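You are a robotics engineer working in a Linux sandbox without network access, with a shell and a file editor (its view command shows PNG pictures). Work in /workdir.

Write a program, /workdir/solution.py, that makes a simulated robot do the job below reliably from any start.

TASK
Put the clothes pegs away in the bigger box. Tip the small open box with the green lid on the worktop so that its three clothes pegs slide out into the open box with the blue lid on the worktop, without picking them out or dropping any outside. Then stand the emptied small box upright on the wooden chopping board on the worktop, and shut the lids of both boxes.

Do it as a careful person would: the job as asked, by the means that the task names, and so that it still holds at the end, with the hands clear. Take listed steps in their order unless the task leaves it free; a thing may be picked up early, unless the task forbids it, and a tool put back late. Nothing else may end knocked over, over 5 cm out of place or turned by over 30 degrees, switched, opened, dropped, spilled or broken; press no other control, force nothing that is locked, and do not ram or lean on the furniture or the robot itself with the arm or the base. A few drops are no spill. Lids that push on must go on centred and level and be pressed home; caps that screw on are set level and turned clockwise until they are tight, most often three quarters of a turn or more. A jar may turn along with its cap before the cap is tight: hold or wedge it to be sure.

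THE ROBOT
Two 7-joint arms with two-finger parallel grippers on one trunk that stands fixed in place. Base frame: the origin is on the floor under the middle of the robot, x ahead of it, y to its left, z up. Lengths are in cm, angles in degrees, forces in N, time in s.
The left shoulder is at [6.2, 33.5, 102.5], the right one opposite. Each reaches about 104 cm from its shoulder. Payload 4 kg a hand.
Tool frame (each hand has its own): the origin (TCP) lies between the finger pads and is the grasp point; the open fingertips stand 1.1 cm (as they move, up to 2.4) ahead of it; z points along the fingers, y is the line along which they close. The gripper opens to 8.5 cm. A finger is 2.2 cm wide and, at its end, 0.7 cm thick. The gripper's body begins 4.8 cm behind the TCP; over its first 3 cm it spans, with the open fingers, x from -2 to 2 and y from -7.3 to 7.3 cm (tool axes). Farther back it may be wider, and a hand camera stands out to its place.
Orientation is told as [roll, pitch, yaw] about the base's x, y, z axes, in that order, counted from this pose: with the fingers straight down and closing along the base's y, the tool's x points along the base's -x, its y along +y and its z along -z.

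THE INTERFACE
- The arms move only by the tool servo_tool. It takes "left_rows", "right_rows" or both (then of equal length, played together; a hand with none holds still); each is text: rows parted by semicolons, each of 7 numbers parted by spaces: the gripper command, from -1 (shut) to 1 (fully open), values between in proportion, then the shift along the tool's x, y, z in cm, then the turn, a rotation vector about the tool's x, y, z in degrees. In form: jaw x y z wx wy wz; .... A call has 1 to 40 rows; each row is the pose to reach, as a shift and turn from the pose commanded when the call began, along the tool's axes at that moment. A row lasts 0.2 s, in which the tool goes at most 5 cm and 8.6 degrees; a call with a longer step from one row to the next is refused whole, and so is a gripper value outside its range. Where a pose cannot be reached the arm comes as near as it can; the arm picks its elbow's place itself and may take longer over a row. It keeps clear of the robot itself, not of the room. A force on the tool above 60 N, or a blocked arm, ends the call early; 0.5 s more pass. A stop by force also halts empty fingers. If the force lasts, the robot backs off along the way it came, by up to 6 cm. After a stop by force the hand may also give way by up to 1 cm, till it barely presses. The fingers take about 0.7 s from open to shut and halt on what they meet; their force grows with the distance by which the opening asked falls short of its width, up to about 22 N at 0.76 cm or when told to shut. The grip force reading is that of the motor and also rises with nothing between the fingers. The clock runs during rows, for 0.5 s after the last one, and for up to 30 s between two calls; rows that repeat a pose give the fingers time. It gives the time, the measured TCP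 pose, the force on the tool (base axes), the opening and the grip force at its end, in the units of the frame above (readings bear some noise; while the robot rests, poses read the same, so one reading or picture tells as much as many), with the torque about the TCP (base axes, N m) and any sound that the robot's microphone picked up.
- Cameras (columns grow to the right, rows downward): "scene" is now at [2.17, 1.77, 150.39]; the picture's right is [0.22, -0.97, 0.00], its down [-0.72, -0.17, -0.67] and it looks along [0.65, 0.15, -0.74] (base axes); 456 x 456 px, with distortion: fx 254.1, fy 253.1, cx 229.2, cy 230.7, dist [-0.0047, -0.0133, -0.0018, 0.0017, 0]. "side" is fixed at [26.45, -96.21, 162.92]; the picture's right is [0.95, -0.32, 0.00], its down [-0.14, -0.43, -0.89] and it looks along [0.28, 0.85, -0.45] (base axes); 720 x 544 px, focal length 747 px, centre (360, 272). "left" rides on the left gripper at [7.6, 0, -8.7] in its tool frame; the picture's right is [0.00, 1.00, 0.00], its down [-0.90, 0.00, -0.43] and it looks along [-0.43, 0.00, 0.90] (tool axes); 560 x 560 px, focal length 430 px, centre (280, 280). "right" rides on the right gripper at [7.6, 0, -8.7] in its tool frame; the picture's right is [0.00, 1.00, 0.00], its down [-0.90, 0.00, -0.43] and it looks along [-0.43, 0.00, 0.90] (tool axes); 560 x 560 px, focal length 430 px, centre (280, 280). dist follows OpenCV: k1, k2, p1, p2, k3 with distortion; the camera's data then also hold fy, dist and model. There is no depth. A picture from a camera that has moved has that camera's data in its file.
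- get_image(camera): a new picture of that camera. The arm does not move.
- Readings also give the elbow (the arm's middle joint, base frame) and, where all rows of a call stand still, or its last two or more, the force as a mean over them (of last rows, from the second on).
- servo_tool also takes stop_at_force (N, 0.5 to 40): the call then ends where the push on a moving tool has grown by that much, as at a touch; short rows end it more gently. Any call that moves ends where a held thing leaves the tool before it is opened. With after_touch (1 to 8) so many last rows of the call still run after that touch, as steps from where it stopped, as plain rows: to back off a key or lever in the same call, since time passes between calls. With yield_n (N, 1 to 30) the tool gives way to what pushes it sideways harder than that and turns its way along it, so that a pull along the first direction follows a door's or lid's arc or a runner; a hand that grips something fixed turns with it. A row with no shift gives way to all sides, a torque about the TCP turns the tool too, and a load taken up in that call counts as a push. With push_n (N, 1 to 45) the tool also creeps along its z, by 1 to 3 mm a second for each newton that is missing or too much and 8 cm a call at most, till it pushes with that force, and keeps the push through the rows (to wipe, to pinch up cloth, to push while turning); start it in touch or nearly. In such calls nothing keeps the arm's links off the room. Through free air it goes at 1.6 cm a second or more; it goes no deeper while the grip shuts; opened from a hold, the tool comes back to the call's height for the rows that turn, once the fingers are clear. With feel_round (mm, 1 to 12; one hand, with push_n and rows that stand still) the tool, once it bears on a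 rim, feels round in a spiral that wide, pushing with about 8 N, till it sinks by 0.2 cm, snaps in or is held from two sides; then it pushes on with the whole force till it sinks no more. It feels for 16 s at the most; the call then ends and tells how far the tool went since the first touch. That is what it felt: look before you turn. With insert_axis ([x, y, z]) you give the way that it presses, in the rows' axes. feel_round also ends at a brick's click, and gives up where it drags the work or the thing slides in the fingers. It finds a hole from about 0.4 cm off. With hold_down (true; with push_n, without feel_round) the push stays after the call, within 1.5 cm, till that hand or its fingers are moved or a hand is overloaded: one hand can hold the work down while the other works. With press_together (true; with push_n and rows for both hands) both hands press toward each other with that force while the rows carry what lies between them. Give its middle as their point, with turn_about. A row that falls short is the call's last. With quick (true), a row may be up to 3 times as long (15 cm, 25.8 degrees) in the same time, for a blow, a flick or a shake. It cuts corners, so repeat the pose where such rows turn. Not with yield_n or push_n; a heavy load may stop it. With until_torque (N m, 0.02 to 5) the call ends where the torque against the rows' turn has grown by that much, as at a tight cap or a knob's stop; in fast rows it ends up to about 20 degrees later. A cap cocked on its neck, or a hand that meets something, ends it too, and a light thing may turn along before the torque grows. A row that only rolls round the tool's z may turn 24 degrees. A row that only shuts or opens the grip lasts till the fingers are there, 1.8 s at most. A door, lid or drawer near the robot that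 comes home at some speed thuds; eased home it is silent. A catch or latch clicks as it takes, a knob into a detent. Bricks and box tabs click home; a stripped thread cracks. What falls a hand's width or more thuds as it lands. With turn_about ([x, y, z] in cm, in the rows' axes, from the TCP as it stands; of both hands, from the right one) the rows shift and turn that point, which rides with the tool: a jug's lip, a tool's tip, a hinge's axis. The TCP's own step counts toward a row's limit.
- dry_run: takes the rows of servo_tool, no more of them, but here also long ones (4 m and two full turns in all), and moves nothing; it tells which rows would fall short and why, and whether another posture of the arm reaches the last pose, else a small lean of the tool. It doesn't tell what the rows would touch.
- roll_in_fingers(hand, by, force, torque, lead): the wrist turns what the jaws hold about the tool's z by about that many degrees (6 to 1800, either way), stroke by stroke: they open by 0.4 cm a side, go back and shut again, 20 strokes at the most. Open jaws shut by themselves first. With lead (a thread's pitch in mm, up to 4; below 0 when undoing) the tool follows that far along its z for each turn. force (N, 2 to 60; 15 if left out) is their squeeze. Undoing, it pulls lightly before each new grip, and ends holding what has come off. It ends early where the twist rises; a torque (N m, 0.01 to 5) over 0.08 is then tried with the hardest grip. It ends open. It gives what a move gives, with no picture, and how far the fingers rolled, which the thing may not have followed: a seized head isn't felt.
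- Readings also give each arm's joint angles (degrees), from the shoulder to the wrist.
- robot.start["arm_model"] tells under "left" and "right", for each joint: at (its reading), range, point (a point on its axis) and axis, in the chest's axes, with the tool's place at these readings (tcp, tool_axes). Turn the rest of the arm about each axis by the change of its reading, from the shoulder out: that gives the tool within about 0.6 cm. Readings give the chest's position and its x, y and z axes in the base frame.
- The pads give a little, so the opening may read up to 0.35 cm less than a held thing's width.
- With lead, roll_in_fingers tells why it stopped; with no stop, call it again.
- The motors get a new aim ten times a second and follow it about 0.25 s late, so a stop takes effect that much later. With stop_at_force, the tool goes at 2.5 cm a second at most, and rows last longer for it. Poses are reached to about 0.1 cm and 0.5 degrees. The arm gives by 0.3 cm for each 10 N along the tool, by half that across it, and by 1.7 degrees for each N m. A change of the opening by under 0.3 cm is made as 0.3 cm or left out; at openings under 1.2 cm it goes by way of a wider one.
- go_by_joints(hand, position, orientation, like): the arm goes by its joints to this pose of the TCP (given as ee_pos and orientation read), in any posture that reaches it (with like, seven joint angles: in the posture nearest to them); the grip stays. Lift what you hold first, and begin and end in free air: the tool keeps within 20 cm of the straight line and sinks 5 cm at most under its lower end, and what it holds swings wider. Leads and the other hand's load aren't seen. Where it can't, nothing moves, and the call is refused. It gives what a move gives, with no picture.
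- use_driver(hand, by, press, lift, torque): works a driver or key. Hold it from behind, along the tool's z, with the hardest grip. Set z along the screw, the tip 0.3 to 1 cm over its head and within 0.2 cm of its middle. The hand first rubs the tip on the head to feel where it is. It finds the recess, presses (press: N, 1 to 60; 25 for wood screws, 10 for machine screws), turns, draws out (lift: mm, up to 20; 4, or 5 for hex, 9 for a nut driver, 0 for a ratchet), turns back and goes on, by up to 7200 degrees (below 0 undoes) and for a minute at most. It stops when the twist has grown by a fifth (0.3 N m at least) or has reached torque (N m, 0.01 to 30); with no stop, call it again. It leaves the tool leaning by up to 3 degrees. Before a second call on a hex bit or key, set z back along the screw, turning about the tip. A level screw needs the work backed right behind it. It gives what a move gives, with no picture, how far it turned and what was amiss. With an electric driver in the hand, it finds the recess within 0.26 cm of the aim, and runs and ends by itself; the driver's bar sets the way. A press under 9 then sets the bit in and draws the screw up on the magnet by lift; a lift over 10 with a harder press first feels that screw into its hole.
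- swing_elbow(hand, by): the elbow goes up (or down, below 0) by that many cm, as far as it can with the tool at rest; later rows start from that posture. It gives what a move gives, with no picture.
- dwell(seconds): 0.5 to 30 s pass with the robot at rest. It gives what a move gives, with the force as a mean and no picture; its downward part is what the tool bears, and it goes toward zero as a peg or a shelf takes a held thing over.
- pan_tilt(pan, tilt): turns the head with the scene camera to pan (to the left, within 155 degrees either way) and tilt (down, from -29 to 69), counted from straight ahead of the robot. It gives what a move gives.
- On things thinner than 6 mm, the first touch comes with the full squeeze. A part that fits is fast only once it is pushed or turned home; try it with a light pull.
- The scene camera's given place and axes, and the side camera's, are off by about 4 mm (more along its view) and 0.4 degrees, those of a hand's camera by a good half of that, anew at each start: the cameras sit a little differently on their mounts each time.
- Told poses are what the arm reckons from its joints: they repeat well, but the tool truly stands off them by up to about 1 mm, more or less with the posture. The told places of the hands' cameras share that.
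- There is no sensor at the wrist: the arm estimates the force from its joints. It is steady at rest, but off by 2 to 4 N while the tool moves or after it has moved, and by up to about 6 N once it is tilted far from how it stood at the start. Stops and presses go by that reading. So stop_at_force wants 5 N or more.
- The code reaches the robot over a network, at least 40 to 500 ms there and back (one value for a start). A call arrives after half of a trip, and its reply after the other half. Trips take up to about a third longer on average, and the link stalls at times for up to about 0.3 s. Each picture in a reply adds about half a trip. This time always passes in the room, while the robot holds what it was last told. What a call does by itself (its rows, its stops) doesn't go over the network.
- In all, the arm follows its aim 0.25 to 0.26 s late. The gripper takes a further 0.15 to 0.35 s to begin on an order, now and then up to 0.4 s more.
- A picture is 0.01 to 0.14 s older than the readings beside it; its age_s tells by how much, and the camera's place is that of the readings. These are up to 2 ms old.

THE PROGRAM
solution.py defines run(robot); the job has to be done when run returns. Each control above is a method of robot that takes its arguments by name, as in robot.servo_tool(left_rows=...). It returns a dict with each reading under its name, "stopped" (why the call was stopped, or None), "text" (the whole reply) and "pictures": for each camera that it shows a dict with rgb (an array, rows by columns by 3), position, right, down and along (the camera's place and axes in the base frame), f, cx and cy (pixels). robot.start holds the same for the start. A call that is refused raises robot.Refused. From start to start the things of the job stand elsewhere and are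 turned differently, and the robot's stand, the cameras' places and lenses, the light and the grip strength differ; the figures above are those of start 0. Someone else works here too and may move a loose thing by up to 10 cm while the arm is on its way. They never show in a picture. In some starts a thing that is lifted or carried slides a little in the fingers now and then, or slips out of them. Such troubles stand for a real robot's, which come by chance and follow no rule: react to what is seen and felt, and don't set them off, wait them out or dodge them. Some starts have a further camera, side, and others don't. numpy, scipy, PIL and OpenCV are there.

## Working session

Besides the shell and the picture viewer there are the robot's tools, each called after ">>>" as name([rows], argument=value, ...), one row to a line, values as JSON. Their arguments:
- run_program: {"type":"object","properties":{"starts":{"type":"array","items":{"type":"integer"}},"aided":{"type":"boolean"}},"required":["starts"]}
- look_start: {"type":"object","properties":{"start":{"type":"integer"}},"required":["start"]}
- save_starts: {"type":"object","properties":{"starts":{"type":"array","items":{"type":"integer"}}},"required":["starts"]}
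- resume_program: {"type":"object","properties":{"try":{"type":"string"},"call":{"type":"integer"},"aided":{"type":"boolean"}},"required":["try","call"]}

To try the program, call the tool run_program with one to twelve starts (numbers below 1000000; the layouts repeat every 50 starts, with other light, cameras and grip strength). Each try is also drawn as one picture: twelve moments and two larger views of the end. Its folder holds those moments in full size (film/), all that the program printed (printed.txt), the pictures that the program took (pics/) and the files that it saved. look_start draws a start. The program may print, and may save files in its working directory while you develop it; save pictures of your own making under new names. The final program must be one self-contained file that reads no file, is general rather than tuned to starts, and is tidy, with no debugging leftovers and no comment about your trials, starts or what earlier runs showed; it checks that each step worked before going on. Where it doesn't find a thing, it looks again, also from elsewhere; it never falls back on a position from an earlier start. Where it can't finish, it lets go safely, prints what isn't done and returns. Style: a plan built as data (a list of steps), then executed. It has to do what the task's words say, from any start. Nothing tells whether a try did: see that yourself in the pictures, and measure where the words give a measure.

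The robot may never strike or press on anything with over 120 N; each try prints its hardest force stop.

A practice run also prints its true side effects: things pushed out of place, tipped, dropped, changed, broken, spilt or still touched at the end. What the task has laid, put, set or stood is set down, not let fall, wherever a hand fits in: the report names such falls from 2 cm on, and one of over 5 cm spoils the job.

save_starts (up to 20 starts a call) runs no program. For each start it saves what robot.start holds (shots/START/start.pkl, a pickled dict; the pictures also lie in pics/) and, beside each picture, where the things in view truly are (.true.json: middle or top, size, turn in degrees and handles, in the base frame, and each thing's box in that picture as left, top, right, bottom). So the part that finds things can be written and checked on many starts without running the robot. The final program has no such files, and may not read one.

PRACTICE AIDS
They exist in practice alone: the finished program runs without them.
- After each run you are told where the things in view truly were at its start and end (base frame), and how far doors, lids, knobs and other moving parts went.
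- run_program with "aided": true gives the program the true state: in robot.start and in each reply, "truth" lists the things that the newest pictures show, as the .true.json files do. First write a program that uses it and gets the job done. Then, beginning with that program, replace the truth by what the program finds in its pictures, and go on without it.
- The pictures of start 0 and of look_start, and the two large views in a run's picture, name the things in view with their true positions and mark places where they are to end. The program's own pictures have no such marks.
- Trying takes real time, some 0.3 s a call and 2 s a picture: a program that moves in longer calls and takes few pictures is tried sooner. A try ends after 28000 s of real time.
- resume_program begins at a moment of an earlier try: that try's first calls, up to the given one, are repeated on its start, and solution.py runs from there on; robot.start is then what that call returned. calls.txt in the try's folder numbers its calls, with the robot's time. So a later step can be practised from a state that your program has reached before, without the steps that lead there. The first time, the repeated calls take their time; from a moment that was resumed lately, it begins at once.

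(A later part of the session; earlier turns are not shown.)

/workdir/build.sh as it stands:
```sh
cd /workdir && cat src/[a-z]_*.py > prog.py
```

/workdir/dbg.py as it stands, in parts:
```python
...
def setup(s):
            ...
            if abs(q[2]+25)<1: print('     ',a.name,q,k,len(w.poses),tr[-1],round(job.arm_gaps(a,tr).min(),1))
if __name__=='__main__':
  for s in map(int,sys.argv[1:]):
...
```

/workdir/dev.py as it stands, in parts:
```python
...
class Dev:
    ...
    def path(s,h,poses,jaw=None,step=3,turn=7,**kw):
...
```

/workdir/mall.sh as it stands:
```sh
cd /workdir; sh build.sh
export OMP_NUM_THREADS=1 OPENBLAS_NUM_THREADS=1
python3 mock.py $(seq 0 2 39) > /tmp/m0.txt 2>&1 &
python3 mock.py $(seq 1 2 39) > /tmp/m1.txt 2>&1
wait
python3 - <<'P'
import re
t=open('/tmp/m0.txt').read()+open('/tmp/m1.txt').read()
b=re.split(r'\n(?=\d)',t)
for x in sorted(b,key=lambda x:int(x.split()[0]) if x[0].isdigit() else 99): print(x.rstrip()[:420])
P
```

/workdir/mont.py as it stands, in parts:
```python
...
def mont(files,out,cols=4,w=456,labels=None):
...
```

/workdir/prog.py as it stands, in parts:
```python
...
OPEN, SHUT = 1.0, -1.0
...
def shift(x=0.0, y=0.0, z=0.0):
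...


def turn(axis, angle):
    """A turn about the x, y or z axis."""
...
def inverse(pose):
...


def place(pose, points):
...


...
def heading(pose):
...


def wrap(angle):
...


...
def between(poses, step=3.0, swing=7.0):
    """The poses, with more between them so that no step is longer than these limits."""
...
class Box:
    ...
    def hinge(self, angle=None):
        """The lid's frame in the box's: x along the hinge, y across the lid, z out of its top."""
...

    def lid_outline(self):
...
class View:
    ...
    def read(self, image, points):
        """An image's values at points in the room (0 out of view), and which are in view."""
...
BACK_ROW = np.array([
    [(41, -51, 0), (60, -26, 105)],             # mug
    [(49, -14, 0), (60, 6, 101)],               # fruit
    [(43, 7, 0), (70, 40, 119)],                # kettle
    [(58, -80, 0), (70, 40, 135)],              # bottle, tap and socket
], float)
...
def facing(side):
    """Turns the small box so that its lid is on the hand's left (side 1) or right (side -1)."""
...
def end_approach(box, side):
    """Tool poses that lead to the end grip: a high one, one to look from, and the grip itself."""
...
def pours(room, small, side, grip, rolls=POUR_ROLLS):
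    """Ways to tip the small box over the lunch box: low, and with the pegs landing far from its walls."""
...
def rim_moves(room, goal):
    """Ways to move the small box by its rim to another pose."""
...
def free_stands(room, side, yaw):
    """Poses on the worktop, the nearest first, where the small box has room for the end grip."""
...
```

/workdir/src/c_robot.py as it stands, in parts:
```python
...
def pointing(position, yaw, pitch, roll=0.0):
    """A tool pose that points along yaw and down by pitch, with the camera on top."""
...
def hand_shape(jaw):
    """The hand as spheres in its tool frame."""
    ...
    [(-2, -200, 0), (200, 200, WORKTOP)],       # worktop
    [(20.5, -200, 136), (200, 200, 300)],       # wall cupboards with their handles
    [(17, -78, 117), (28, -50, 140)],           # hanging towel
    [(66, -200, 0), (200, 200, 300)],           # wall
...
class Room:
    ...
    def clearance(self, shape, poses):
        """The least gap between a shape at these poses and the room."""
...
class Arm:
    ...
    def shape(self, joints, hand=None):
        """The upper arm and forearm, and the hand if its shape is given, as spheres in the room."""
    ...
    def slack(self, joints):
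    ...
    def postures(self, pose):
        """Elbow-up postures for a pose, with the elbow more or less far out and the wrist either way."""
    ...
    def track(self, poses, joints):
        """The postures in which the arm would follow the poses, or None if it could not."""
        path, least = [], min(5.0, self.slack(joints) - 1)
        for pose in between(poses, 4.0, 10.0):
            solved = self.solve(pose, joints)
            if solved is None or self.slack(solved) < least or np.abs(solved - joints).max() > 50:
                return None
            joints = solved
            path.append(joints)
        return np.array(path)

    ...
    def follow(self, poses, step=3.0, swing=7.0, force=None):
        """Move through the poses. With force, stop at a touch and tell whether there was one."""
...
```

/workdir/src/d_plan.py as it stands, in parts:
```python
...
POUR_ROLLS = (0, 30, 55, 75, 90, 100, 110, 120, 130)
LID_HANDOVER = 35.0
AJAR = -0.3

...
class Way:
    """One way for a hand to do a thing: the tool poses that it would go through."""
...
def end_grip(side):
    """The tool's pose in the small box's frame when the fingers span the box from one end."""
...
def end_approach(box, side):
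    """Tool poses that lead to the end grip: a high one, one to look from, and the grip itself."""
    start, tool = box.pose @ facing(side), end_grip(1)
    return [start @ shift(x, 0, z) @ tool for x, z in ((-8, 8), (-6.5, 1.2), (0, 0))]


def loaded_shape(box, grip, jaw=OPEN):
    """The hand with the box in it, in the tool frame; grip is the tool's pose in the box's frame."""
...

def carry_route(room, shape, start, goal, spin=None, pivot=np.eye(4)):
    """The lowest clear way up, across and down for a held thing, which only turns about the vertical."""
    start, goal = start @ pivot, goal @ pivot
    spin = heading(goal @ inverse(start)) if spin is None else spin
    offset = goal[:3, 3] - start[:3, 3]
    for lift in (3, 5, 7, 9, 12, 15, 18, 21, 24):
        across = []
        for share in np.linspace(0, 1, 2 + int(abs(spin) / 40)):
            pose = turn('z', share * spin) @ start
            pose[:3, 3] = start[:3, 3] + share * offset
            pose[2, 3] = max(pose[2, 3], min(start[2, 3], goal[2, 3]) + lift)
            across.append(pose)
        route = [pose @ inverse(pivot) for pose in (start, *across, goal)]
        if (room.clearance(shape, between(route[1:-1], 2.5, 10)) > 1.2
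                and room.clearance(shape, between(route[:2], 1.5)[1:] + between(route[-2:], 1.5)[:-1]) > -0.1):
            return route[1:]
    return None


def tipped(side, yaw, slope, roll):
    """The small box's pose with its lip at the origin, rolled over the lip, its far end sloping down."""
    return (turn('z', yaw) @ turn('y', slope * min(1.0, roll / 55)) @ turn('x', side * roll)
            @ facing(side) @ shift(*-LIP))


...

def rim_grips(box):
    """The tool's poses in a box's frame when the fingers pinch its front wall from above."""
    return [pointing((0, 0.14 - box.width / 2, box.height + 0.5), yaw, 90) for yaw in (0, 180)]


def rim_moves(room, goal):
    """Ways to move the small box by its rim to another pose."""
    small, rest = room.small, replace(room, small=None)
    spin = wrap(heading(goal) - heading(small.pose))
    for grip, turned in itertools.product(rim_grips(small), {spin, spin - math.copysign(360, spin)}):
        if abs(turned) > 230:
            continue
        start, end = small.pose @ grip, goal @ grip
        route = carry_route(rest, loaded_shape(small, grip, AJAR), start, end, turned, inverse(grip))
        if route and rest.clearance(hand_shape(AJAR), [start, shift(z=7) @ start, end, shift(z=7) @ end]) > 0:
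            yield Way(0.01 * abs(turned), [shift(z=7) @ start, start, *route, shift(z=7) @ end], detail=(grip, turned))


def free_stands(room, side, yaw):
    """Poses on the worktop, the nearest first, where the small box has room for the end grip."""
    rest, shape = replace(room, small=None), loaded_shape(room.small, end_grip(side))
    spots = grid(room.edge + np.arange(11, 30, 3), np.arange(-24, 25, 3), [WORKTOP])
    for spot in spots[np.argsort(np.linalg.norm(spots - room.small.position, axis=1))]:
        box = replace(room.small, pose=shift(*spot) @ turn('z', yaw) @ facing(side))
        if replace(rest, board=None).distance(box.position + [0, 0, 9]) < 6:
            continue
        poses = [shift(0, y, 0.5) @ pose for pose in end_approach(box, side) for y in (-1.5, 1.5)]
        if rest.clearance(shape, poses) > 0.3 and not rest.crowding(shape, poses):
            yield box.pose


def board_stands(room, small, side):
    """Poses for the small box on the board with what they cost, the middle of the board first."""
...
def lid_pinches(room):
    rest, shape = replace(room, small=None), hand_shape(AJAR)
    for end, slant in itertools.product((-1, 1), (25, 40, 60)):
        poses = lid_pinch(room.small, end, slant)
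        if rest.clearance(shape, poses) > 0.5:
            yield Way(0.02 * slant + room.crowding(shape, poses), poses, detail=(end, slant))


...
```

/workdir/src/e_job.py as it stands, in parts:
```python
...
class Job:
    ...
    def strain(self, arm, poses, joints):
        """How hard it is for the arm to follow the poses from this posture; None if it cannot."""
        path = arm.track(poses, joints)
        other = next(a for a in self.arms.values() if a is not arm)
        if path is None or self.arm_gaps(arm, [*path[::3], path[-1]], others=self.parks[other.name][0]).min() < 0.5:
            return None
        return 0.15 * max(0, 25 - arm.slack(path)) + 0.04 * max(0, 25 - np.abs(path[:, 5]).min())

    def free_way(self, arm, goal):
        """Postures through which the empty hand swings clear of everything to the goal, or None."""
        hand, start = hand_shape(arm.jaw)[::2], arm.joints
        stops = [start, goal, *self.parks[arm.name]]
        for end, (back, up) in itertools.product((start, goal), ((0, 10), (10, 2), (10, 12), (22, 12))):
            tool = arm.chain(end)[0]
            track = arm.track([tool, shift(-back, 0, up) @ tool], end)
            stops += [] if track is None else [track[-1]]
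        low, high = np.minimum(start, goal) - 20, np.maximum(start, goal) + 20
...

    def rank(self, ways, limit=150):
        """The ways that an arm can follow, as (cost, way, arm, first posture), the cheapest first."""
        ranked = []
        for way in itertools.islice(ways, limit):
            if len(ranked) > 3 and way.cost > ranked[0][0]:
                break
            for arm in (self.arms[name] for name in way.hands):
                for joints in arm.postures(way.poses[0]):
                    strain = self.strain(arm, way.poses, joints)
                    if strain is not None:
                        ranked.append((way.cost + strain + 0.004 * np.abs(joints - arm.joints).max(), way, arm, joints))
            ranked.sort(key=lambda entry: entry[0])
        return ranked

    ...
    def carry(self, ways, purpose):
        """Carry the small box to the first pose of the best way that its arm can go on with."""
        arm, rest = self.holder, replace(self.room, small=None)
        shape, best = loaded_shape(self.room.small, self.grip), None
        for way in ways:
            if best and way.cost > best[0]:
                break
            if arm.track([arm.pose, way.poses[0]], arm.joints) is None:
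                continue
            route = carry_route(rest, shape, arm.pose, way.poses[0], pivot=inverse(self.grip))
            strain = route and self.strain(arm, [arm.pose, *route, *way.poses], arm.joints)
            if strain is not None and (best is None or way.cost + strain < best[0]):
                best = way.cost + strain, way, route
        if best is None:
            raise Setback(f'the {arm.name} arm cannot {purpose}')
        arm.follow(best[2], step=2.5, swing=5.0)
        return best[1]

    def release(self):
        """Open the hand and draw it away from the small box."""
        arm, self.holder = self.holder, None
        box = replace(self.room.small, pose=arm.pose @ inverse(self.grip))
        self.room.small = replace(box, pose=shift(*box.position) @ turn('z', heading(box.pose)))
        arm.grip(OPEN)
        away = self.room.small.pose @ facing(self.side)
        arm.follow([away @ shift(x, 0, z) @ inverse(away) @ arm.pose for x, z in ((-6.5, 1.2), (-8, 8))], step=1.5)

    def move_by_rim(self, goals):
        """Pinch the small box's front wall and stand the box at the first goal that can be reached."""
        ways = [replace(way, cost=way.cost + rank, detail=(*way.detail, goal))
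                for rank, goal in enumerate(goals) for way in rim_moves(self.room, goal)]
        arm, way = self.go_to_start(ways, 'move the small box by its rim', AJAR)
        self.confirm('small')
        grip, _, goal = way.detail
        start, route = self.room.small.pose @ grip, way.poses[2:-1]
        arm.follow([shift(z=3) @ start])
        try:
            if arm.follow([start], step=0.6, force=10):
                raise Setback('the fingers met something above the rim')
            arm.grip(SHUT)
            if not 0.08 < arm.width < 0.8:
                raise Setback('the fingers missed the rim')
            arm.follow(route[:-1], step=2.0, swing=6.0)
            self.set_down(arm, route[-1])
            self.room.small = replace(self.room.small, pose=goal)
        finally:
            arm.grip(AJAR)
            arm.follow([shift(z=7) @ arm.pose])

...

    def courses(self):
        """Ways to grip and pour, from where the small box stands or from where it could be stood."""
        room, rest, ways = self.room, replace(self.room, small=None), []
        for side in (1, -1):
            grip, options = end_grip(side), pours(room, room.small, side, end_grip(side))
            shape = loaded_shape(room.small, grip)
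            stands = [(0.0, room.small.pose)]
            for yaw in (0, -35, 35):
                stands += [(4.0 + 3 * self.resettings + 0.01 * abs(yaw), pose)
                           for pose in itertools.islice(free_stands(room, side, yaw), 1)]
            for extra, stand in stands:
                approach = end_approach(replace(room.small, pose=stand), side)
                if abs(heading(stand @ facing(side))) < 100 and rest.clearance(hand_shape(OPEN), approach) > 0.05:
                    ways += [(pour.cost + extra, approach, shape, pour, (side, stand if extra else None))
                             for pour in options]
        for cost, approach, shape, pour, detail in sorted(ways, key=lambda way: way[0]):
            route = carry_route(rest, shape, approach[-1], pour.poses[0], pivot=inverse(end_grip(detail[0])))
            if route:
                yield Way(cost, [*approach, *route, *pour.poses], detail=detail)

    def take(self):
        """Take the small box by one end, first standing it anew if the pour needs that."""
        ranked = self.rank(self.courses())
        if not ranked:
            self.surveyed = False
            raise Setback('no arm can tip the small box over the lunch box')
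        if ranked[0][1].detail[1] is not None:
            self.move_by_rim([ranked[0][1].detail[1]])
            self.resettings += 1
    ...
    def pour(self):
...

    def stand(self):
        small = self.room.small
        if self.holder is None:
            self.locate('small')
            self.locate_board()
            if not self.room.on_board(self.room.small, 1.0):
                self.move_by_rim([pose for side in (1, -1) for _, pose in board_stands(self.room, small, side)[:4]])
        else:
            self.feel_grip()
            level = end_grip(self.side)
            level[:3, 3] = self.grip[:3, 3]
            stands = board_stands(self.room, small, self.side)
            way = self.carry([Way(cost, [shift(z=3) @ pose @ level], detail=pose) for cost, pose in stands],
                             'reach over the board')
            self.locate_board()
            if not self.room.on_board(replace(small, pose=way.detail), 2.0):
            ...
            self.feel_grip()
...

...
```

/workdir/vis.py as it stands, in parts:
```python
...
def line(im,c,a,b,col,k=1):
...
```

```bash
cd /workdir; python3 - <<'E'
import re
p='src/c_robot.py';s=open(p).read()
s=s.replace("""    [(20.5, -200, 136), (200, 200, 300)],       # wall cupboards with their handles
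""","""    [(24.5, -200, 136.5), (200, 200, 300)],     # wall cupboards
    [(20.5, -200, 145), (200, 200, 156)],       # their handles
""")
open(p,'w').write(s)
p='src/d_plan.py';s=open(p).read()
s=s.replace("for x, z in ((-8, 8), (-6.5, 1.2), (0, 0))]","for x, z in END_APPROACH]")
s=s.replace("LID_HANDOVER = 35.0\n","END_APPROACH = ((-5.5, 8), (-5.5, 1.2), (0, 0))\nDETOURS = ((0, 0, 0.5), (0, -14, 0.9), (0, 14, 0.9), (8, 0, 0.1), (-8, -16, 0.9), (-8, 16, 0.9), (0, 0, 1.0))\nLID_HANDOVER = 35.0\n")
a=s.index("def carry_route(");b=s.index("def tipped(")
s=s[:a]+'''def carry_routes(room, shape, start, goal, pivot, spin=None):
    """Clear ways up, across and down for a held thing that only turns about the vertical.

    Each is as low as it can be. A detour gives a shift of the way's middle and the share of the turn made by then.
    """
    start, goal = start @ pivot, goal @ pivot
    spin = heading(goal @ inverse(start)) if spin is None else spin
    offset = goal[:3, 3] - start[:3, 3]
    for (x, y, early), lifts in itertools.product(DETOURS, [(3, 5, 7, 9, 12, 15, 18, 21, 24)]):
        for lift in lifts:
            across = []
            for share in np.linspace(0, 1, 5):
                pose = turn('z', np.interp(share, (0, 0.5, 1), (0, early, 1)) * spin) @ start
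                pose[:3, 3] = start[:3, 3] + share * offset + (1 - abs(2 * share - 1)) * np.array([x, y, 0])
                pose[2, 3] = max(pose[2, 3], min(start[2, 3], goal[2, 3]) + lift)
                across.append(pose)
            route = [pose @ inverse(pivot) for pose in (start, *across, goal)]
            dense = between(route[1:-1], 2.5, 10)
            if room.clearance(shape[::4], dense[::3]) > 1.2 and room.clearance(shape, dense) > 1.2:
                if room.clearance(shape, between(route[:2], 1.5)[1:] + between(route[-2:], 1.5)[:-1]) > -0.1:
                    yield route[1:]
                break


'''+s[b:]
s=s.replace("""        route = carry_route(rest, loaded_shape(small, grip, AJAR), start, end, turned, inverse(grip))
        if route and rest.clearance(hand_shape(AJAR), [start, shift(z=7) @ start, end, shift(z=7) @ end]) > 0:
            yield Way(0.01 * abs(turned), [shift(z=7) @ start, start, *route, shift(z=7) @ end], detail=(grip, turned))
""","""        if rest.clearance(hand_shape(AJAR), [start, shift(z=6) @ start, end, shift(z=6) @ end]) < 0:
            continue
        routes = carry_routes(rest, loaded_shape(small, grip, AJAR), start, end, inverse(grip), turned)
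        for route in itertools.islice(routes, 2):
            yield Way(0.01 * abs(turned), [shift(z=6) @ start, start, *route, shift(z=6) @ end], detail=(grip, turned))
""")
open(p,'w').write(s)
p='src/e_job.py';s=open(p).read()
s=s.replace("""            if arm.track([arm.pose, way.poses[0]], arm.joints) is None:
                continue
            route = carry_route(rest, shape, arm.pose, way.poses[0], pivot=inverse(self.grip))
            strain = route and self.strain(arm, [arm.pose, *route, *way.poses], arm.joints)
            if strain is not None and (best is None or way.cost + strain < best[0]):
                best = way.cost + strain, way, route
""","""            if not any(arm.postures(way.poses[0])):
                continue
            for route in carry_routes(rest, shape, arm.pose, way.poses[0], inverse(self.grip)):
                strain = self.strain(arm, [arm.pose, *route, *way.poses], arm.joints)
                if strain is not None and (best is None or way.cost + strain < best[0]):
                    best = way.cost + strain, way, route
""").replace("if not any(arm.postures(way.poses[0])):","if next(arm.postures(way.poses[0]), None) is None:")
s=s.replace("""            route = carry_route(rest, shape, approach[-1], pour.poses[0], pivot=inverse(end_grip(detail[0])))
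            if route:
                yield Way(cost, [*approach, *route, *pour.poses], detail=detail)
""","""            for route in carry_routes(rest, shape, approach[-1], pour.poses[0], inverse(end_grip(detail[0]))):
                yield Way(cost, [*approach, *route, *pour.poses], detail=detail)
""")
s=s.replace("for x, z in ((-6.5, 1.2), (-8, 8))], step=1.5)","for x, z in END_APPROACH[1::-1]], step=1.5)")
s=s.replace("arm.follow([shift(z=7) @ arm.pose])","arm.follow([shift(z=6) @ arm.pose])")
open(p,'w').write(s)
E
sh build.sh; python3 - <<'E'
from dbg import *
import cProfile,pstats
job=setup(3)
pr=cProfile.Profile();pr.enable();rk=job.rank(job.courses());pr.disable()
for r in rk[:5]: print(r[0],r[2].name,r[1].detail[0],r[1].detail[1] is None)
pstats.Stats(pr).sort_stats('cumtime').print_stats(18)
E
```

```text
9.232081621796526 right 1 True
9.252033251389365 right 1 True
9.434914367330851 right 1 True
9.565991816885244 right 1 True
9.823334667941381 right 1 True
         14825341 function calls in 16.694 seconds

   Ordered by: cumulative time
   List reduced from 192 to 18 due to restriction <18>

   ncalls  tottime  percall  cumtime  percall filename:lineno(function)
        1    0.005    0.005   16.694   16.694 /workdir/prog.py:1010(rank)
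     1508    0.012    0.000   13.146    0.009 /workdir/prog.py:955(strain)
     1508    0.095    0.000   12.540    0.008 /workdir/prog.py:594(track)
    36021    2.283    0.000   11.259    0.000 /workdir/prog.py:568(solve)
   114625    3.272    0.000    5.037    0.000 /workdir/prog.py:549(chain)
      105    0.001    0.000    2.712    0.026 /workdir/prog.py:1127(courses)
     2659    0.514    0.000    2.193    0.001 /workdir/prog.py:95(between)
   216730    1.727    0.000    1.727    0.000 {Rodrigues}
   140741    0.228    0.000    1.677    0.000 /workdir/prog.py:57(rotation_vector)
      120    0.049    0.000    1.552    0.013 /workdir/prog.py:685(carry_routes)
    28316    0.376    0.000    1.505    0.000 /workdir/prog.py:89(block_distance)
     1412    0.024    0.000    1.384    0.001 /workdir/prog.py:488(distance)
   209836    1.313    0.000    1.313    0.000 {method 'reduce' of 'numpy.ufunc' objects}
     1164    0.012    0.000    1.291    0.001 /workdir/prog.py:498(clearance)
        2    0.012    0.006    1.121    0.560 /workdir/prog.py:726(pours)
     3328    0.007    0.000    1.055    0.000 /workdir/prog.py:151(distance)
   136679    0.056    0.000    0.986    0.000 {method 'max' of 'numpy.ndarray' objects}
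```

```bash
cd /workdir; python3 - <<'E'
p='src/e_job.py';s=open(p).read()
a=s.index("    def courses(self):");b=s.index("    def take(self):")
s=s[:a]+'''    def grips(self, side):
        """Ways to the end grip: where the small box stands, and at a few places where it could be stood."""
        room = self.room

        def approach(stand, cost):
            poses = end_approach(replace(room.small, pose=stand), side)
            clear = replace(room, small=None).clearance(hand_shape(OPEN), poses) > 0.05
            hands = self.able(poses) if clear and abs(heading(stand @ facing(side))) < 100 else ()
            return hands and Way(cost, poses, hands, stand if cost else None)

        ways = [approach(room.small.pose, 0.0)]
        for yaw in (0, -30, 30, -60, 60):
            anew = (approach(stand, 4.0 + 3 * self.resettings + 0.01 * abs(yaw))
                    for stand in itertools.islice(free_stands(room, side, yaw), 12))
            ways.append(next((way for way in anew if way and any(
                self.able(move.poses) for move in rim_moves(room, way.detail))), None))
        return filter(None, ways)

    def courses(self):
        """Ways to grip the small box, carry it to the lunch box and tip it, the cheapest first."""
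        rest, pairs, able = replace(self.room, small=None), [], {}
        for side in (1, -1):
            pairs += itertools.product(self.grips(side), pours(self.room, self.room.small, side, end_grip(side)), [side])
        for grip, pour, side in sorted(pairs, key=lambda pair: pair[0].cost + pair[1].cost):
            if id(pour) not in able:
                able[id(pour)] = self.able(pour.poses)
            hands = [hand for hand in grip.hands if hand in able[id(pour)]]
            shape = loaded_shape(self.room.small, end_grip(side))
            routes = carry_routes(rest, shape, grip.poses[-1], pour.poses[0], inverse(end_grip(side)))
            for route in routes if hands else ():
                yield Way(grip.cost + pour.cost, [*grip.poses, *route, *pour.poses], hands, (side, grip.detail))

'''+s[b:]
s=s.replace('''    def free_way(self, arm, goal):''','''    def able(self, poses):
        """The hands that could follow the poses."""
        return [name for name, arm in self.arms.items()
                if any(self.strain(arm, poses, joints) is not None for joints in arm.postures(poses[0]))]

    def free_way(self, arm, goal):''')
s=s.replace("def rank(self, ways, limit=150):","def rank(self, ways, limit=250):")
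open(p,'w').write(s)
E
time timeout 570 sh mall.sh
```

```text
0 22s n71 move:l c1.8 y180 p90 h4 | grip:r c4.2 y-0 p23 h6 | POUR (-1, -20) c4.2 z7.6 s20 | put 0.0 | green:r c0.5 y26 p23 h2 | green:l c0.0 y-45 p62 h7 | blue:r c0.7 y30 p50 h2
1 21s n75 move:r c1.5 y180 p90 h4 | grip:l c4.1 y30 p23 h10 | POUR (-1, -10) c4.1 z7.6 s20 | put 1.2 | green:r c0.5 y86 p23 h8 | green:l c0.0 y-45 p62 h5 | blue:r c0.0 y45 p62 h1
2 25s n63 grip:l c9.6 y0 p23 h6 | POUR (1, -80) c9.6 z7.7 s20 | put 1.2 | green:l c0.5 y-56 p23 h5 | green:l c0.0 y15 p62 h3 | blue:r c3.1 y-0 p40 h5
3 12s n31 grip:r c6.5 y0 p23 h7 | POUR (1, 40) c6.5 z7.2 s30 | put 0.6
     shut the small box: no arm can reach the green lid
     Not done: shut the small box; shut the lunch box; take the hands away and check.
4 10s n60 grip:r c6.6 y0 p23 h7 | POUR (1, 40) c6.6 z7.7 s30 | put 0.3 | green:l c1.2 y-6 p52 h7 | green:l c0.0 y60 p62 h2 | blue:r c0.0 y15 p62 h3
5 36s n68 move:r c0.0 y180 p90 h3 | grip:r c5.1 y0 p23 h6 | POUR (1, 70) c5.1 z8.4 s20 | put 0.3 | green:r c0.5 y19 p23 h2 | green:l c0.0 y-30 p62 h5 | blue:l c0.0 y-75 p62 h2
6 19s n76 move:l c1.5 y180 p90 h4 | grip:r c4.4 y-30 p23 h8 | POUR (-1, -30) c4.4 z7.9 s20 | put 0.0 | green:l c1.2 y51 p52 h8 | green:l c0.0 y-15 p62 h2 | blue:r c0.5 y15 p50 h4
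7 24s n76 move:r c1.8 y180 p90 h2 | grip:l c4.2 y-0 p23 h8 | POUR (-1, -20) c4.2 z7.6 s20 | put 0.9 | green:r c0.8 y80 p36 h10 | green:l c0.0 y-30 p62 h5 | blue:r c0.7 y30 p50 h2
8 39s n66 move:r c1.8 y180 p90 h2 | grip:r c4.3 y-0 p23 h4 | POUR (-1, -30) c4.3 z7.6 s20 | put 0.0 | green:l c1.2 y51 p52 h9 | green:l c0.0 y-45 p62 h2 | blue:r c0.1 y45 p62 h1
9 14s n62 grip:r c4.5 y0 p23 h6 | POUR (1, -20) c4.5 z6.9 s30 | put 0.0 | green:l c1.2 y-21 p52 h6 | green:l c0.0 y60 p62 h2 | blue:r c0.4 y-15 p62 h4
10 30s n75 move:r c1.8 y180 p90 h3 | grip:l c4.7 y-0 p23 h9 | POUR (-1, -40) c4.7 z6.9 s30 | put 0.9 | green:r c0.5 y71 p23 h9 | green:l c0.0 y-45 p62 h5 | blue:r c0.0 y60 p76 h1
11 24s n78 move:r c1.5 y180 p90 h4 | grip:l c5.5 y30 p23 h10 | POUR (-1, 0) c5.5 z9.1 s10 | put 0.9 | green:r c0.5 y71 p23 h8 | green:l c0.0 y-75 p62 h6 | blue:r c1.1 y15 p50 h2
12 10s n60 grip:l c4.5 y0 p23 h5 | POUR (1, -40) c4.5 z6.6 s30 | put 1.2 | green:r c0.5 y64 p23 h9 | green:l c0.0 y-60 p62 h4 | blue:r c0.0 y-30 p76 h2
13 10s n57 grip:r c6.7 y0 p23 h6 | POUR (1, -30) c6.7 z7.7 s20 | put 0.0 | green:l c1.2 y-21 p52 h6 | green:l c0.0 y60 p62 h2 | blue:r c7.2 y30 p32 h2
14 9s n54 grip:r c7.5 y0 p23 h5 | POUR (1, -70) c7.5 z7.8 s20 | put 0.6 | green:r c0.5 y34 p23 h3 | green:l c0.0 y-15 p62 h4 | blue:r c3.0 y-30 p62 h2
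15 12s n69 grip:l c6.1 y0 p23 h5 | POUR (1, -30) c6.1 z9.1 s10 | put 0.6 | green:r c0.5 y34 p23 h10 | green:l c0.1 y-60 p62 h7 | blue:l c4.3 y-45 p32 h5
   mock: short right [ 49.3  50.4 -11.1  64.7 -85.    5.7 117.3]
   mock: short right [ 49.3  50.4 -11.1  64.7 -85.    5.7 117.3]
   mock: short right [ 49.3  50.4 -11.1  64.7 -85.    5.7 117.3]
   mock: short right [ 49.3  50.4 -11.1  64.7 -85.    5.7 117.3]
   mock
16 18s n6 
     take the small box: no arm can tip the small box over the lunch box
     Not done: find the boxes and the board; take the small box; tip the pegs into the lunch box; stand the small box on the board; shut the small box; shut the lunch box; take the hands away and check.
17 30s n100 move:r c1.5 y180 p90 h3 | grip:l c4.7 y30 p23 h10 | POUR (-1, -70) c4.7 z7.6 s20 | put 1.2 | green:r c0.5 y86 p23 h9 | green:r c0.5 y86 p23 h1 | green:r c0.5 y86 p23 h1 | green:r c0.5 y86 p23 h1 | green:r c0.5 y86 p23 h1 | green:r c0.5 y86 p23 h1
     shut the small box: the right arm stopped short (out of reach)
     Not done: shut the small box; shut the lunch box; take the hands away and check.
18 13s n63 grip:r c4.3 y0 p23 h6 | POUR (1, 40) c4.3 z7.9 s20 | put 0.3 | green:l c1.2 y-6 p52 h8 | green:l c0.0 y15 p62 h4 | blue:r c0.6 y0 p50 h4
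19 9s n6 
     take the small box: no arm can tip the small box over the lunch box
     Not done: find the boxes and the board; take the small box; tip the pegs into the lunch box; stand the small box on the board; shut the small box; shut the lunch box; take the hands away and check.
20 22s n71 move:l c1.8 y180 p90 h4 | grip:r c4.2 y-0 p23 h7 | POUR (-1, -30) c4.2 z7.9 s20 | put 0.6 | green:l c1.2 y81 p52 h6 | green:l c0.0 y-45 p62 h3 | blue:r c0.8 y30 p50 h2
21 9s n61 grip:l c5.7 y0 p23 h5 | POUR (1, -80) c5.7 z6.9 s30 | put 0.9 | green:r c0.8 y40 p36 h9 | green:l c0.0 y-60 p62 h4 | blue:r c6.6 y30 p40 h3
22 43s n6 
     take the small box: no arm can tip the small box over the lunch box
     Not done: find the boxes and the board; take the small box; tip the pegs into the lunch box; stand the small box on the board; shut the small box; shut the lunch box; take the hands away and check.
23 13s n62 grip:r c4.3 y0 p23 h5 | POUR (1, 20) c4.3 z7.6 s20 | put 0.0 | green:l c1.2 y-21 p52 h8 | green:l c0.0 y75 p62 h2 | blue:r c0.0 y-15 p62 h3
24 12s n74 move:r c1.5 y180 p90 h4 | grip:l c5.1 y30 p23 h10 | POUR (-1, -90) c5.1 z7.6 s20 | put 1.2 | green:l c1.2 y-9 p52 h5 | green:l c0.0 y15 p62 h3 | blue:r c0.0 y45 p62 h1
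25 7s n62 grip:l c7.0 y0 p23 h4 | POUR (1, -50) c7.0 z7.7 s20 | put 0.6 | green:r c0.5 y34 p23 h9 | green:l c0.1 y-30 p62 h4 | blue:r c4.8 y-60 p50 h3
26 17s n6 
     take the small box: no arm can tip the small box over the lunch box
     Not done: find the boxes and the board; take the small box; tip the pegs into the lunch box; stand the small box on the board; shut the small box; shut the lunch box; take the hands away and check.
27 11s n66 grip:l c4.4 y0 p23 h5 | POUR (1, -40) c4.4 z7.6 s20 | put 0.9 | green:r c0.5 y49 p23 h11 | green:l c0.0 y-60 p62 h5 | blue:r c1.1 y-45 p50 h4
28 9s n62 grip:l c6.9 y0 p23 h4 | POUR (1, -30) c6.9 z7.7 s20 | put 0.9 | green:r c0.5 y49 p23 h11 | green:l c0.0 y-60 p62 h4 | blue:r c2.8 y30 p50 h3
29 8s n63 grip:l c7.2 y0 p23 h5 | POUR (1, -60) c7.2 z7.8 s20 | put 0.6 | green:r c0.5 y34 p23 h9 | green:l c0.0 y-45 p76 h6 | blue:r c2.0 y45 p40 h2
30 32s n70 move:l c1.8 y180 p90 h4 | grip:r c5.4 y-0 p23 h6 | POUR (-1, -40) c5.4 z7.0 s30 | put 0.6 | green:r c0.5 y56 p23 h4 | green:l c0.0 y-30 p62 h6 | blue:r c0.0 y60 p62 h1
31 14s n56 grip:r c5.0 y0 p23 h5 | POUR (1, 80) c5.0 z6.6 s30 | put 0.3 | green:l c1.2 y-6 p52 h6 | green:l c0.0 y60 p62 h2 | blue:r c0.0 y30 p76 h1
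32 13s n61 grip:r c5.5 y0 p23 h5 | POUR (1, 40) c5.5 z9.1 s10 | put 0.0 | green:l c1.2 y-21 p52 h7 | green:l c0.0 y45 p62 h2 | blue:r c0.7 y0 p50 h3
33 16s n74 move:r c1.8 y180 p90 h2 | grip:l c4.4 y-0 p23 h8 | POUR (-1, 0) c4.4 z8.4 s20 | put 0.3 | green:r c0.5 y41 p23 h9 | green:l c0.0 y-60 p62 h5 | blue:r c0.0 y45 p62 h1
34 7s n55 grip:r c12.2 y0 p23 h5 | POUR (1, -60) c12.2 z15.9 s10 | put 0.0 | green:l c1.2 y-21 p52 h7 | green:l c0.0 y45 p62 h2 | blue:r c0.0 y75 p62 h1
35 11s n67 grip:r c5.5 y0 p23 h7 | POUR (1, -50) c5.5 z9.1 s10 | put 0.0 | green:l c1.2 y-21 p52 h8 | green:l c0.0 y60 p62 h2 | blue:l c3.6 y-60 p32 h5
36 9s n57 grip:r c4.7 y0 p23 h5 | POUR (1, -60) c4.7 z7.6 s20 | put 0.3 | green:l c1.2 y-6 p52 h6 | green:l c0.0 y60 p62 h2 | blue:r c2.6 y-30 p50 h3
37 29s n71 move:l c1.8 y180 p90 h4 | grip:r c4.5 y-0 p23 h7 | POUR (-1, -30) c4.5 z6.6 s30 | put 0.3 | green:l c1.2 y66 p52 h8 | green:l c0.0 y-45 p62 h3 | blue:r c0.1 y60 p62 h1
38 8s n65 grip:l c7.5 y0 p23 h6 | POUR (1, -90) c7.5 z7.8 s20 | put 0.6 | green:r c0.5 y34 p23 h10 | green:l c0.0 y-75 p62 h6 | blue:r c0.0 y45 p62 h3
39 29s n73 move:l c1.8 y180 p90 h4 | grip:r c4.8 y-0 p23 h7 | POUR (-1, -60) c4.8 z6.5 s30 | put 0.0 | green:l c1.2 y51 p52 h8 | green:l c0.0 y-30 p62 h3 | blue:r c0.1 y15 p62 h2
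real	6m6.649s
user	11m39.932s
sys	0m1.132s
```

```bash
cd /workdir; cat > dbg3.py <<'E'
from dbg import *
import cv2
def top(job,out,extra=()):
    r=job.room;im=np.full((560,900,3),255,np.uint8)
    P=lambda p:np.int32(np.c_[450-6*np.asarray(p)[:,1],560-6*(np.asarray(p)[:,0]-15)])
    def rect(pose,l,w,c): cv2.polylines(im,[P(place(pose,[(-l/2,-w/2,0),(l/2,-w/2,0),(l/2,w/2,0),(-l/2,w/2,0)]))],True,c,1)
    rect(r.board,40,30,(0,100,200));cv2.line(im,*map(tuple,P([(r.edge,-70),(r.edge,70)]).tolist()),(0,0,0))
    for lo,hi in BACK_ROW: rect(shift(r.edge+(lo[0]+hi[0])/2,(lo[1]+hi[1])/2),hi[0]-lo[0],hi[1]-lo[1],(180,180,180))
    for b,c in [(r.small,(0,160,0)),(r.lunch,(200,0,0)),*[(replace(r.small,pose=e),(0,0,255)) for e in extra]]:
        rect(b.pose,b.length,b.width,c);cv2.polylines(im,[P(place(b.pose@b.hinge(),np.c_[b.lid_outline(),np.zeros(8)]))],True,c,2)
    return im
if __name__=='__main__':
  ims=[]
  for s in map(int,sys.argv[1:]):
    job=setup(s);room=job.room;ex=[]
    for side in (1,-1):
        ps=pours(room,room.small,side,end_grip(side))
        print(s,side,'pours',len(ps),[(round(p.cost,1),p.detail[1],job.able(p.poses)) for p in ps[:5]])
        ap=end_approach(room.small,side)
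        print('   direct clear %.1f'%replace(room,small=None).clearance(hand_shape(OPEN),ap),job.able(ap))
        for yaw in (0,-30,30):
            st=list(itertools.islice(free_stands(room,side,yaw),12))
            print('   yaw',yaw,[(int(p[0,3]),int(p[1,3]),len(list(rim_moves(room,p)))) for p in st[:6]])
    ims.append(top(job,0))
  from mont import mont
  mont(ims,'mine/top.png',3,520,sys.argv[1:])
E
python3 dbg3.py 16 19 22 26 34
```

```text
16 1 pours 42 [(np.float64(4.1), 10, ['left']), (np.float64(4.4), 0, ['left']), (np.float64(4.6), 10, ['left']), (np.float64(4.9), 20, []), (np.float64(5.1), 0, ['left'])]
   direct clear 0.8 ['right', 'left']
   yaw 0 [(54, 0, 0)]
   yaw -30 [(69, -3, 0)]
   yaw 30 []
16 -1 pours 42 [(np.float64(12.6), 30, []), (np.float64(13.1), 20, ['left']), (np.float64(13.3), 20, ['left']), (np.float64(13.3), 50, []), (np.float64(13.9), 10, ['left'])]
   direct clear 0.8 []
   yaw 0 []
   yaw -30 []
   yaw 30 []
19 1 pours 45 [(np.float64(7.4), -90, ['left']), (np.float64(8.0), -90, ['left']), (np.float64(9.8), -90, ['left']), (np.float64(11.7), -10, ['left']), (np.float64(12.6), -20, ['right', 'left'])]
   direct clear -1.5 ['right', 'left']
   yaw 0 [(49, 3, 0), (52, 6, 0), (49, 6, 0), (55, 6, 0), (58, 6, 0), (52, 9, 0)]
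   yaw -30 [(52, 3, 0), (49, 3, 0), (55, 3, 0), (52, 6, 0), (49, 6, 0), (55, 6, 0)]
   yaw 30 [(52, 9, 0), (49, 9, 0), (52, 12, 0), (49, 12, 0), (55, 12, 0), (58, 12, 0)]
19 -1 pours 45 [(np.float64(3.9), 0, ['right', 'left']), (np.float64(4.4), 10, ['right', 'left']), (np.float64(4.5), 0, ['right', 'left']), (np.float64(4.8), 10, ['right', 'left']), (np.float64(4.9), -10, ['right', 'left'])]
   direct clear -1.5 []
   yaw 0 [(49, 3, 0), (52, 6, 0), (49, 6, 0), (55, 6, 0), (58, 6, 0), (52, 9, 0)]
   yaw -30 [(52, 6, 0), (49, 6, 0), (55, 6, 0), (58, 6, 0), (52, 9, 0), (49, 9, 0)]
   yaw 30 [(52, 9, 0), (49, 9, 0), (52, 12, 0), (49, 12, 0), (55, 12, 0), (58, 12, 0)]
22 1 pours 46 [(np.float64(4.2), 30, ['right', 'left']), (np.float64(4.3), 20, ['right', 'left']), (np.float64(4.5), 30, ['right']), (np.float64(4.6), 20, ['right', 'left']), (np.float64(4.8), 30, ['right', 'left'])]
   direct clear 0.8 ['right', 'left']
   yaw 0 [(52, 6, 0), (49, 6, 0), (49, 3, 0), (52, 9, 0), (49, 9, 0), (55, 9, 0)]
   yaw -30 [(52, 6, 0), (49, 6, 0), (49, 3, 0), (52, 9, 0), (49, 9, 0), (55, 9, 0)]
   yaw 30 [(52, 6, 0), (49, 6, 0), (49, 3, 0), (52, 9, 0), (49, 9, 0), (49, 0, 0)]
22 -1 pours 43 [(np.float64(12.2), 40, ['right', 'left']), (np.float64(13.5), 40, ['right']), (np.float64(13.5), 30, ['right', 'left']), (np.float64(13.5), 50, ['right']), (np.float64(13.8), 70, ['right'])]
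   direct clear -4.5 []
   yaw 0 [(49, 6, 0), (49, 3, 0), (49, 9, 0), (49, 0, 0), (49, 12, 0), (52, -3, 0)]
   yaw -30 [(52, 6, 0), (49, 6, 0), (49, 3, 0), (52, 9, 0), (49, 9, 0), (55, 9, 0)]
   yaw 30 [(49, 0, 0), (49, 12, 0), (52, -3, 0), (49, -3, 0), (52, -6, 0), (49, -6, 0)]
26 1 pours 44 [(np.float64(4.1), -10, ['right', 'left']), (np.float64(4.6), -10, ['right', 'left']), (np.float64(4.6), -20, ['right', 'left']), (np.float64(4.7), 0, ['right', 'left']), (np.float64(5.1), -10, ['right', 'left'])]
   direct clear 0.8 ['right', 'left']
   yaw 0 [(57, 0, 0), (54, 0, 0), (57, 3, 0), (54, 3, 0), (54, -3, 0), (60, 3, 0)]
   yaw -30 [(57, 0, 0), (54, 0, 0), (57, 3, 0), (54, 3, 0), (54, -3, 0), (60, 3, 0)]
   yaw 30 [(57, 0, 0), (54, 0, 0), (57, 3, 0), (54, 3, 0), (54, -3, 0), (60, 3, 0)]
26 -1 pours 43 [(np.float64(7.4), 80, []), (np.float64(7.9), 90, []), (np.float64(8.0), 80, []), (np.float64(8.5), 90, []), (np.float64(9.5), 90, [])]
   direct clear -1.4 []
   yaw 0 [(54, 0, 0), (54, 3, 0), (54, -3, 0), (54, 6, 0), (57, 9, 0), (54, 9, 0)]
   yaw -30 [(57, 0, 0), (54, 0, 0), (57, 3, 0), (54, 3, 0), (54, -3, 0), (57, 6, 0)]
   yaw 30 [(57, 6, 0), (54, 6, 0), (57, 9, 0), (54, 9, 0), (60, 9, 0), (57, 12, 0)]
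34 1 pours 39 [(np.float64(12.2), -60, ['right', 'left']), (np.float64(13.1), -70, ['right', 'left']), (np.float64(13.6), -60, ['right', 'left']), (np.float64(13.7), -50, ['right', 'left']), (np.float64(13.8), -90, ['left'])]
   direct clear 0.3 ['right', 'left']
   yaw 0 [(54, 0, 0), (57, 3, 0), (54, 3, 0), (72, 3, 0)]
   yaw -30 [(57, 0, 0), (60, 0, 0), (63, 0, 0), (66, 0, 0), (69, 0, 0), (69, -3, 0)]
   yaw 30 []
34 -1 pours 39 [(np.float64(4.4), -50, ['right', 'left']), (np.float64(4.7), -40, ['right', 'left']), (np.float64(5.0), -50, ['right', 'left']), (np.float64(5.1), -40, ['right', 'left']), (np.float64(5.3), -50, ['right', 'left'])]
   direct clear 0.8 []
   yaw 0 [(57, 3, 0), (54, 3, 0), (72, 3, 0)]
   yaw -30 [(57, 0, 0), (60, 0, 0), (63, 0, 0), (66, 0, 0), (69, 0, 0), (69, -3, 0)]
   yaw 30 []
```

View /workdir/mine/top.png

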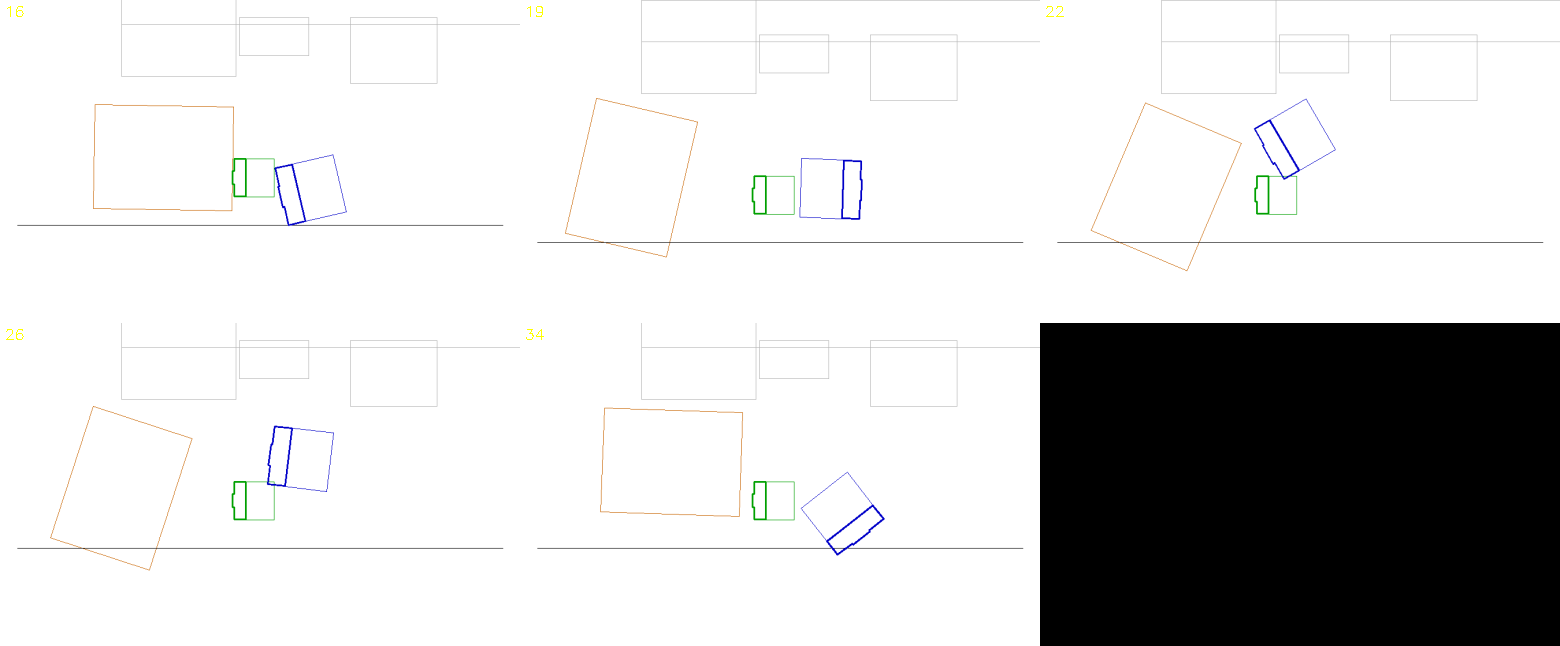

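```bash
cd /workdir; python3 - <<'E'
p='src/d_plan.py';s=open(p).read()
s=s.replace("DETOURS = (","SIDESTEPS = ((0, 0), (0, 4), (-4, 0), (0, -4), (-4, 4), (-4, -4), (4, 0), (-7, 0), (0, 7), (0, -7))\nDETOURS = (")
a=s.index("def carry_routes(");b=s.index("def tipped(")
s=s[:a]+'''def way_out(room, shape, start):
    """Poses that bring a held thing from under whatever hangs over it."""
    for x, y in SIDESTEPS:
        poses = [start, shift(z=2) @ start, shift(x, y, 2) @ start] if x or y else [start]
        rise = between([shift(z=1) @ poses[-1], shift(z=14) @ poses[-1]], 1.5)
        if room.clearance(shape, between(poses, 1.0)[1:] + rise) > -0.1 and room.clearance(shape, rise[2:]) > 0.5:
            return poses
    return [start]


def carry_routes(room, shape, start, goal, pivot, spin=None):
    """Clear ways up, across and down for a held thing that only turns about the vertical.

    Each is as low as it can be. A detour shifts the way's middle and tells the share of the turn made by then.
    """
    out = way_out(room, shape, start)
    floor = min(start[2, 3], goal[2, 3])
    start, goal = out[-1] @ pivot, goal @ pivot
    spin = heading(goal @ inverse(start)) if spin is None else spin
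    for x, y, early in DETOURS:
        across = []
        for share in np.linspace(0, 1, 5):
            pose = turn('z', np.interp(share, (0, 0.5, 1), (0, early, 1)) * spin) @ start
            pose[:3, 3] = (1 - share) * start[:3, 3] + share * goal[:3, 3] + (1 - abs(2 * share - 1)) * np.array([x, y, 0])
            across.append(pose @ inverse(pivot))
        for lift in (3, 5, 7, 9, 12, 15, 18, 21, 24):
            raised = [shift(z=max(0.0, floor + lift - pose[2, 3])) @ pose for pose in across]
            dense = between(raised, 2.5, 10)
            if room.clearance(shape[::4], dense[::3]) > 0.9 and room.clearance(shape, dense) > 0.9:
                ends = between([across[0], raised[0]], 1.5)[1:] + between([raised[-1], across[-1]], 1.5)[:-1]
                if room.clearance(shape, ends) > -0.1:
                    yield [*out[1:], *raised, across[-1]]
                break


'''+s[b:]
a=s.index("def rim_grips(");b=s.index("def free_stands(")
s=s[:a]+'''def rim_grips(box):
    """The tool's poses in a box's frame when the fingers pinch one of its free walls from above."""
    x, y, z = box.length / 2 - 0.14, box.width / 2 - 0.14, box.height + 0.5
    return [pointing(position, yaw, 90) for position, yaw in
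            (((0, -y, z), 0), ((0, -y, z), 180), ((-x, -0.7, z), -90), ((x, -0.7, z), -90))]


def rim_moves(room, goal):
    """Ways to move the small box by its rim to another pose."""
    small, rest = room.small, replace(room, small=None)
    spin = wrap(heading(goal) - heading(small.pose))
    for grip, turned in itertools.product(rim_grips(small), (spin, spin - math.copysign(360, spin))):
        start, end = small.pose @ grip, goal @ grip
        above = [shift(z=z) @ pose for z in (0, 3, 6) for pose in (start, end)]
        if abs(turned) > 230 or rest.clearance(hand_shape(AJAR), above) < 0:
            continue
        routes = carry_routes(rest, loaded_shape(small, grip, AJAR), start, end, inverse(grip), turned)
        for route in itertools.islice(routes, 2):
            yield Way(0.01 * abs(turned) + 0.2 * abs(grip[0, 3]), [above[-2], start, *route, above[-1]], detail=(grip, goal))


'''+s[b:]
s=s.replace("for end, slant in itertools.product((-1, 1), (25, 40, 60)):","for end, slant in itertools.product((-1, 1), (20, 30, 45, 60, 75)):")
open(p,'w').write(s)

p='src/c_robot.py';s=open(p).read()
s=s.replace("np.abs(solved - joints).max() > 50:","np.abs(solved - joints).max() > 32:")
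open(p,'w').write(s)

p='src/e_job.py';s=open(p).read()
s=s.replace("""        return 0.15 * max(0, 25 - arm.slack(path)) + 0.04 * max(0, 25 - np.abs(path[:, 5]).min())
""","""        haste = np.abs(np.diff(path, axis=0, prepend=path[:1])).max()
        return 0.15 * max(0, 25 - arm.slack(path)) + 0.1 * max(0, haste - 16)
""")
s=s.replace("""        ways = [replace(way, cost=way.cost + rank, detail=(*way.detail, goal))
                for rank, goal in enumerate(goals) for way in rim_moves(self.room, goal)]
""","""        ways = [replace(way, cost=way.cost + rank) for rank, goal in enumerate(goals) for way in rim_moves(self.room, goal)]
""").replace("grip, _, goal = way.detail","grip, goal = way.detail")
s=s.replace('''    def stand(self):
        small = self.room.small
''','''    def good_stands(self, side):
        """The stands on the board where a hand could get at the small box's lid."""
        for cost, pose in board_stands(self.room, self.room.small, side):
            there = replace(self.room, small=replace(self.room.small, pose=pose))
            if there.small.lid < LID_HANDOVER + 20 or any(self.able(way.poses) for way in lid_pinches(there)):
                yield cost, pose

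    def restand(self):
        self.move_by_rim([pose for side in (1, -1) for _, pose in itertools.islice(self.good_stands(side), 4)])

    def stand(self):
        small = self.room.small
''')
s=s.replace("self.move_by_rim([pose for side in (1, -1) for _, pose in board_stands(self.room, small, side)[:4]])","self.restand()")
s=s.replace("""            stands = board_stands(self.room, small, self.side)
            way = self.carry([Way(cost, [shift(z=3) @ pose @ level], detail=pose) for cost, pose in stands],
                             'reach over the board')
""","""            ways = (Way(cost, [shift(z=3) @ pose @ level], detail=pose) for cost, pose in self.good_stands(self.side))
            way = self.carry(ways, 'reach over the board')
""")
open(p,'w').write(s)
E
sh build.sh; export OMP_NUM_THREADS=1; (python3 mock.py 3 15 17 34 2> /tmp/e1 > /tmp/m0.txt &) ; python3 mock.py 16 19 22 26 2>&1 | cut -c1-300; sleep 20; cat /tmp/m0.txt /tmp/e1 | cut -c1-300
```

```text
16 15s n62 grip:l c4.4 y0 p23 h4 | POUR (1, 0) c4.4 z6.6 s30 | put 0.3 | green:r c0.4 y21 p18 h10 | green:l c0.1 y-45 p62 h5 | blue:l c0.1 y-75 p62 h2
19 45s n77 move:l c3.2 y-90 p90 h4 | grip:l c3.9 y30 p23 h6 | POUR (-1, 0) c3.9 z7.9 s20 | put 0.9 | green:r c0.4 y69 p18 h11 | green:l c0.0 y-30 p62 h5 | blue:r c0.0 y60 p62 h1
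22 13s n65 grip:r c4.5 y0 p23 h6 | POUR (1, 30) c4.2 z7.9 s20 | put 0.0 | green:l c1.2 y-21 p52 h8 | green:l c0.0 y75 p62 h2 | blue:r c0.0 y0 p62 h4
26 19s n64 grip:l c4.1 y0 p23 h4 | POUR (1, -10) c4.1 z7.6 s20 | put 0.6 | green:r c0.4 y36 p18 h10 | green:l c0.1 y-30 p62 h6 | blue:r c0.4 y-0 p62 h4
3 15s n62 grip:r c6.5 y0 p23 h7 | POUR (1, 40) c6.5 z7.2 s30 | put 0.6 | green:l c1.5 y-13 p61 h6 | green:l c0.0 y30 p76 h4 | blue:r c0.6 y15 p50 h4
15 15s n66 grip:l c6.1 y0 p23 h5 | POUR (1, -30) c6.1 z9.1 s10 | put 0.9 | green:r c0.4 y51 p18 h9 | green:l c0.0 y-60 p62 h4 | blue:l c4.3 y-45 p32 h5
17 40s n70 move:r c1.5 y180 p90 h3 | grip:l c4.7 y30 p23 h11 | POUR (-1, -70) c4.7 z7.6 s20 | put 0.9 | green:l c0.9 y-7 p40 h4 | green:l c0.0 y-60 p62 h1 | blue:r c0.0 y15 p76 h1
34 31s n76 move:r c2.9 y-90 p90 h4 | grip:l c4.4 y-0 p23 h9 | POUR (-1, -50) c4.4 z7.9 s20 | put 0.3 | green:r c0.4 y39 p18 h8 | green:l c0.0 y-30 p62 h6 | blue:r c0.0 y75 p62 h1
```

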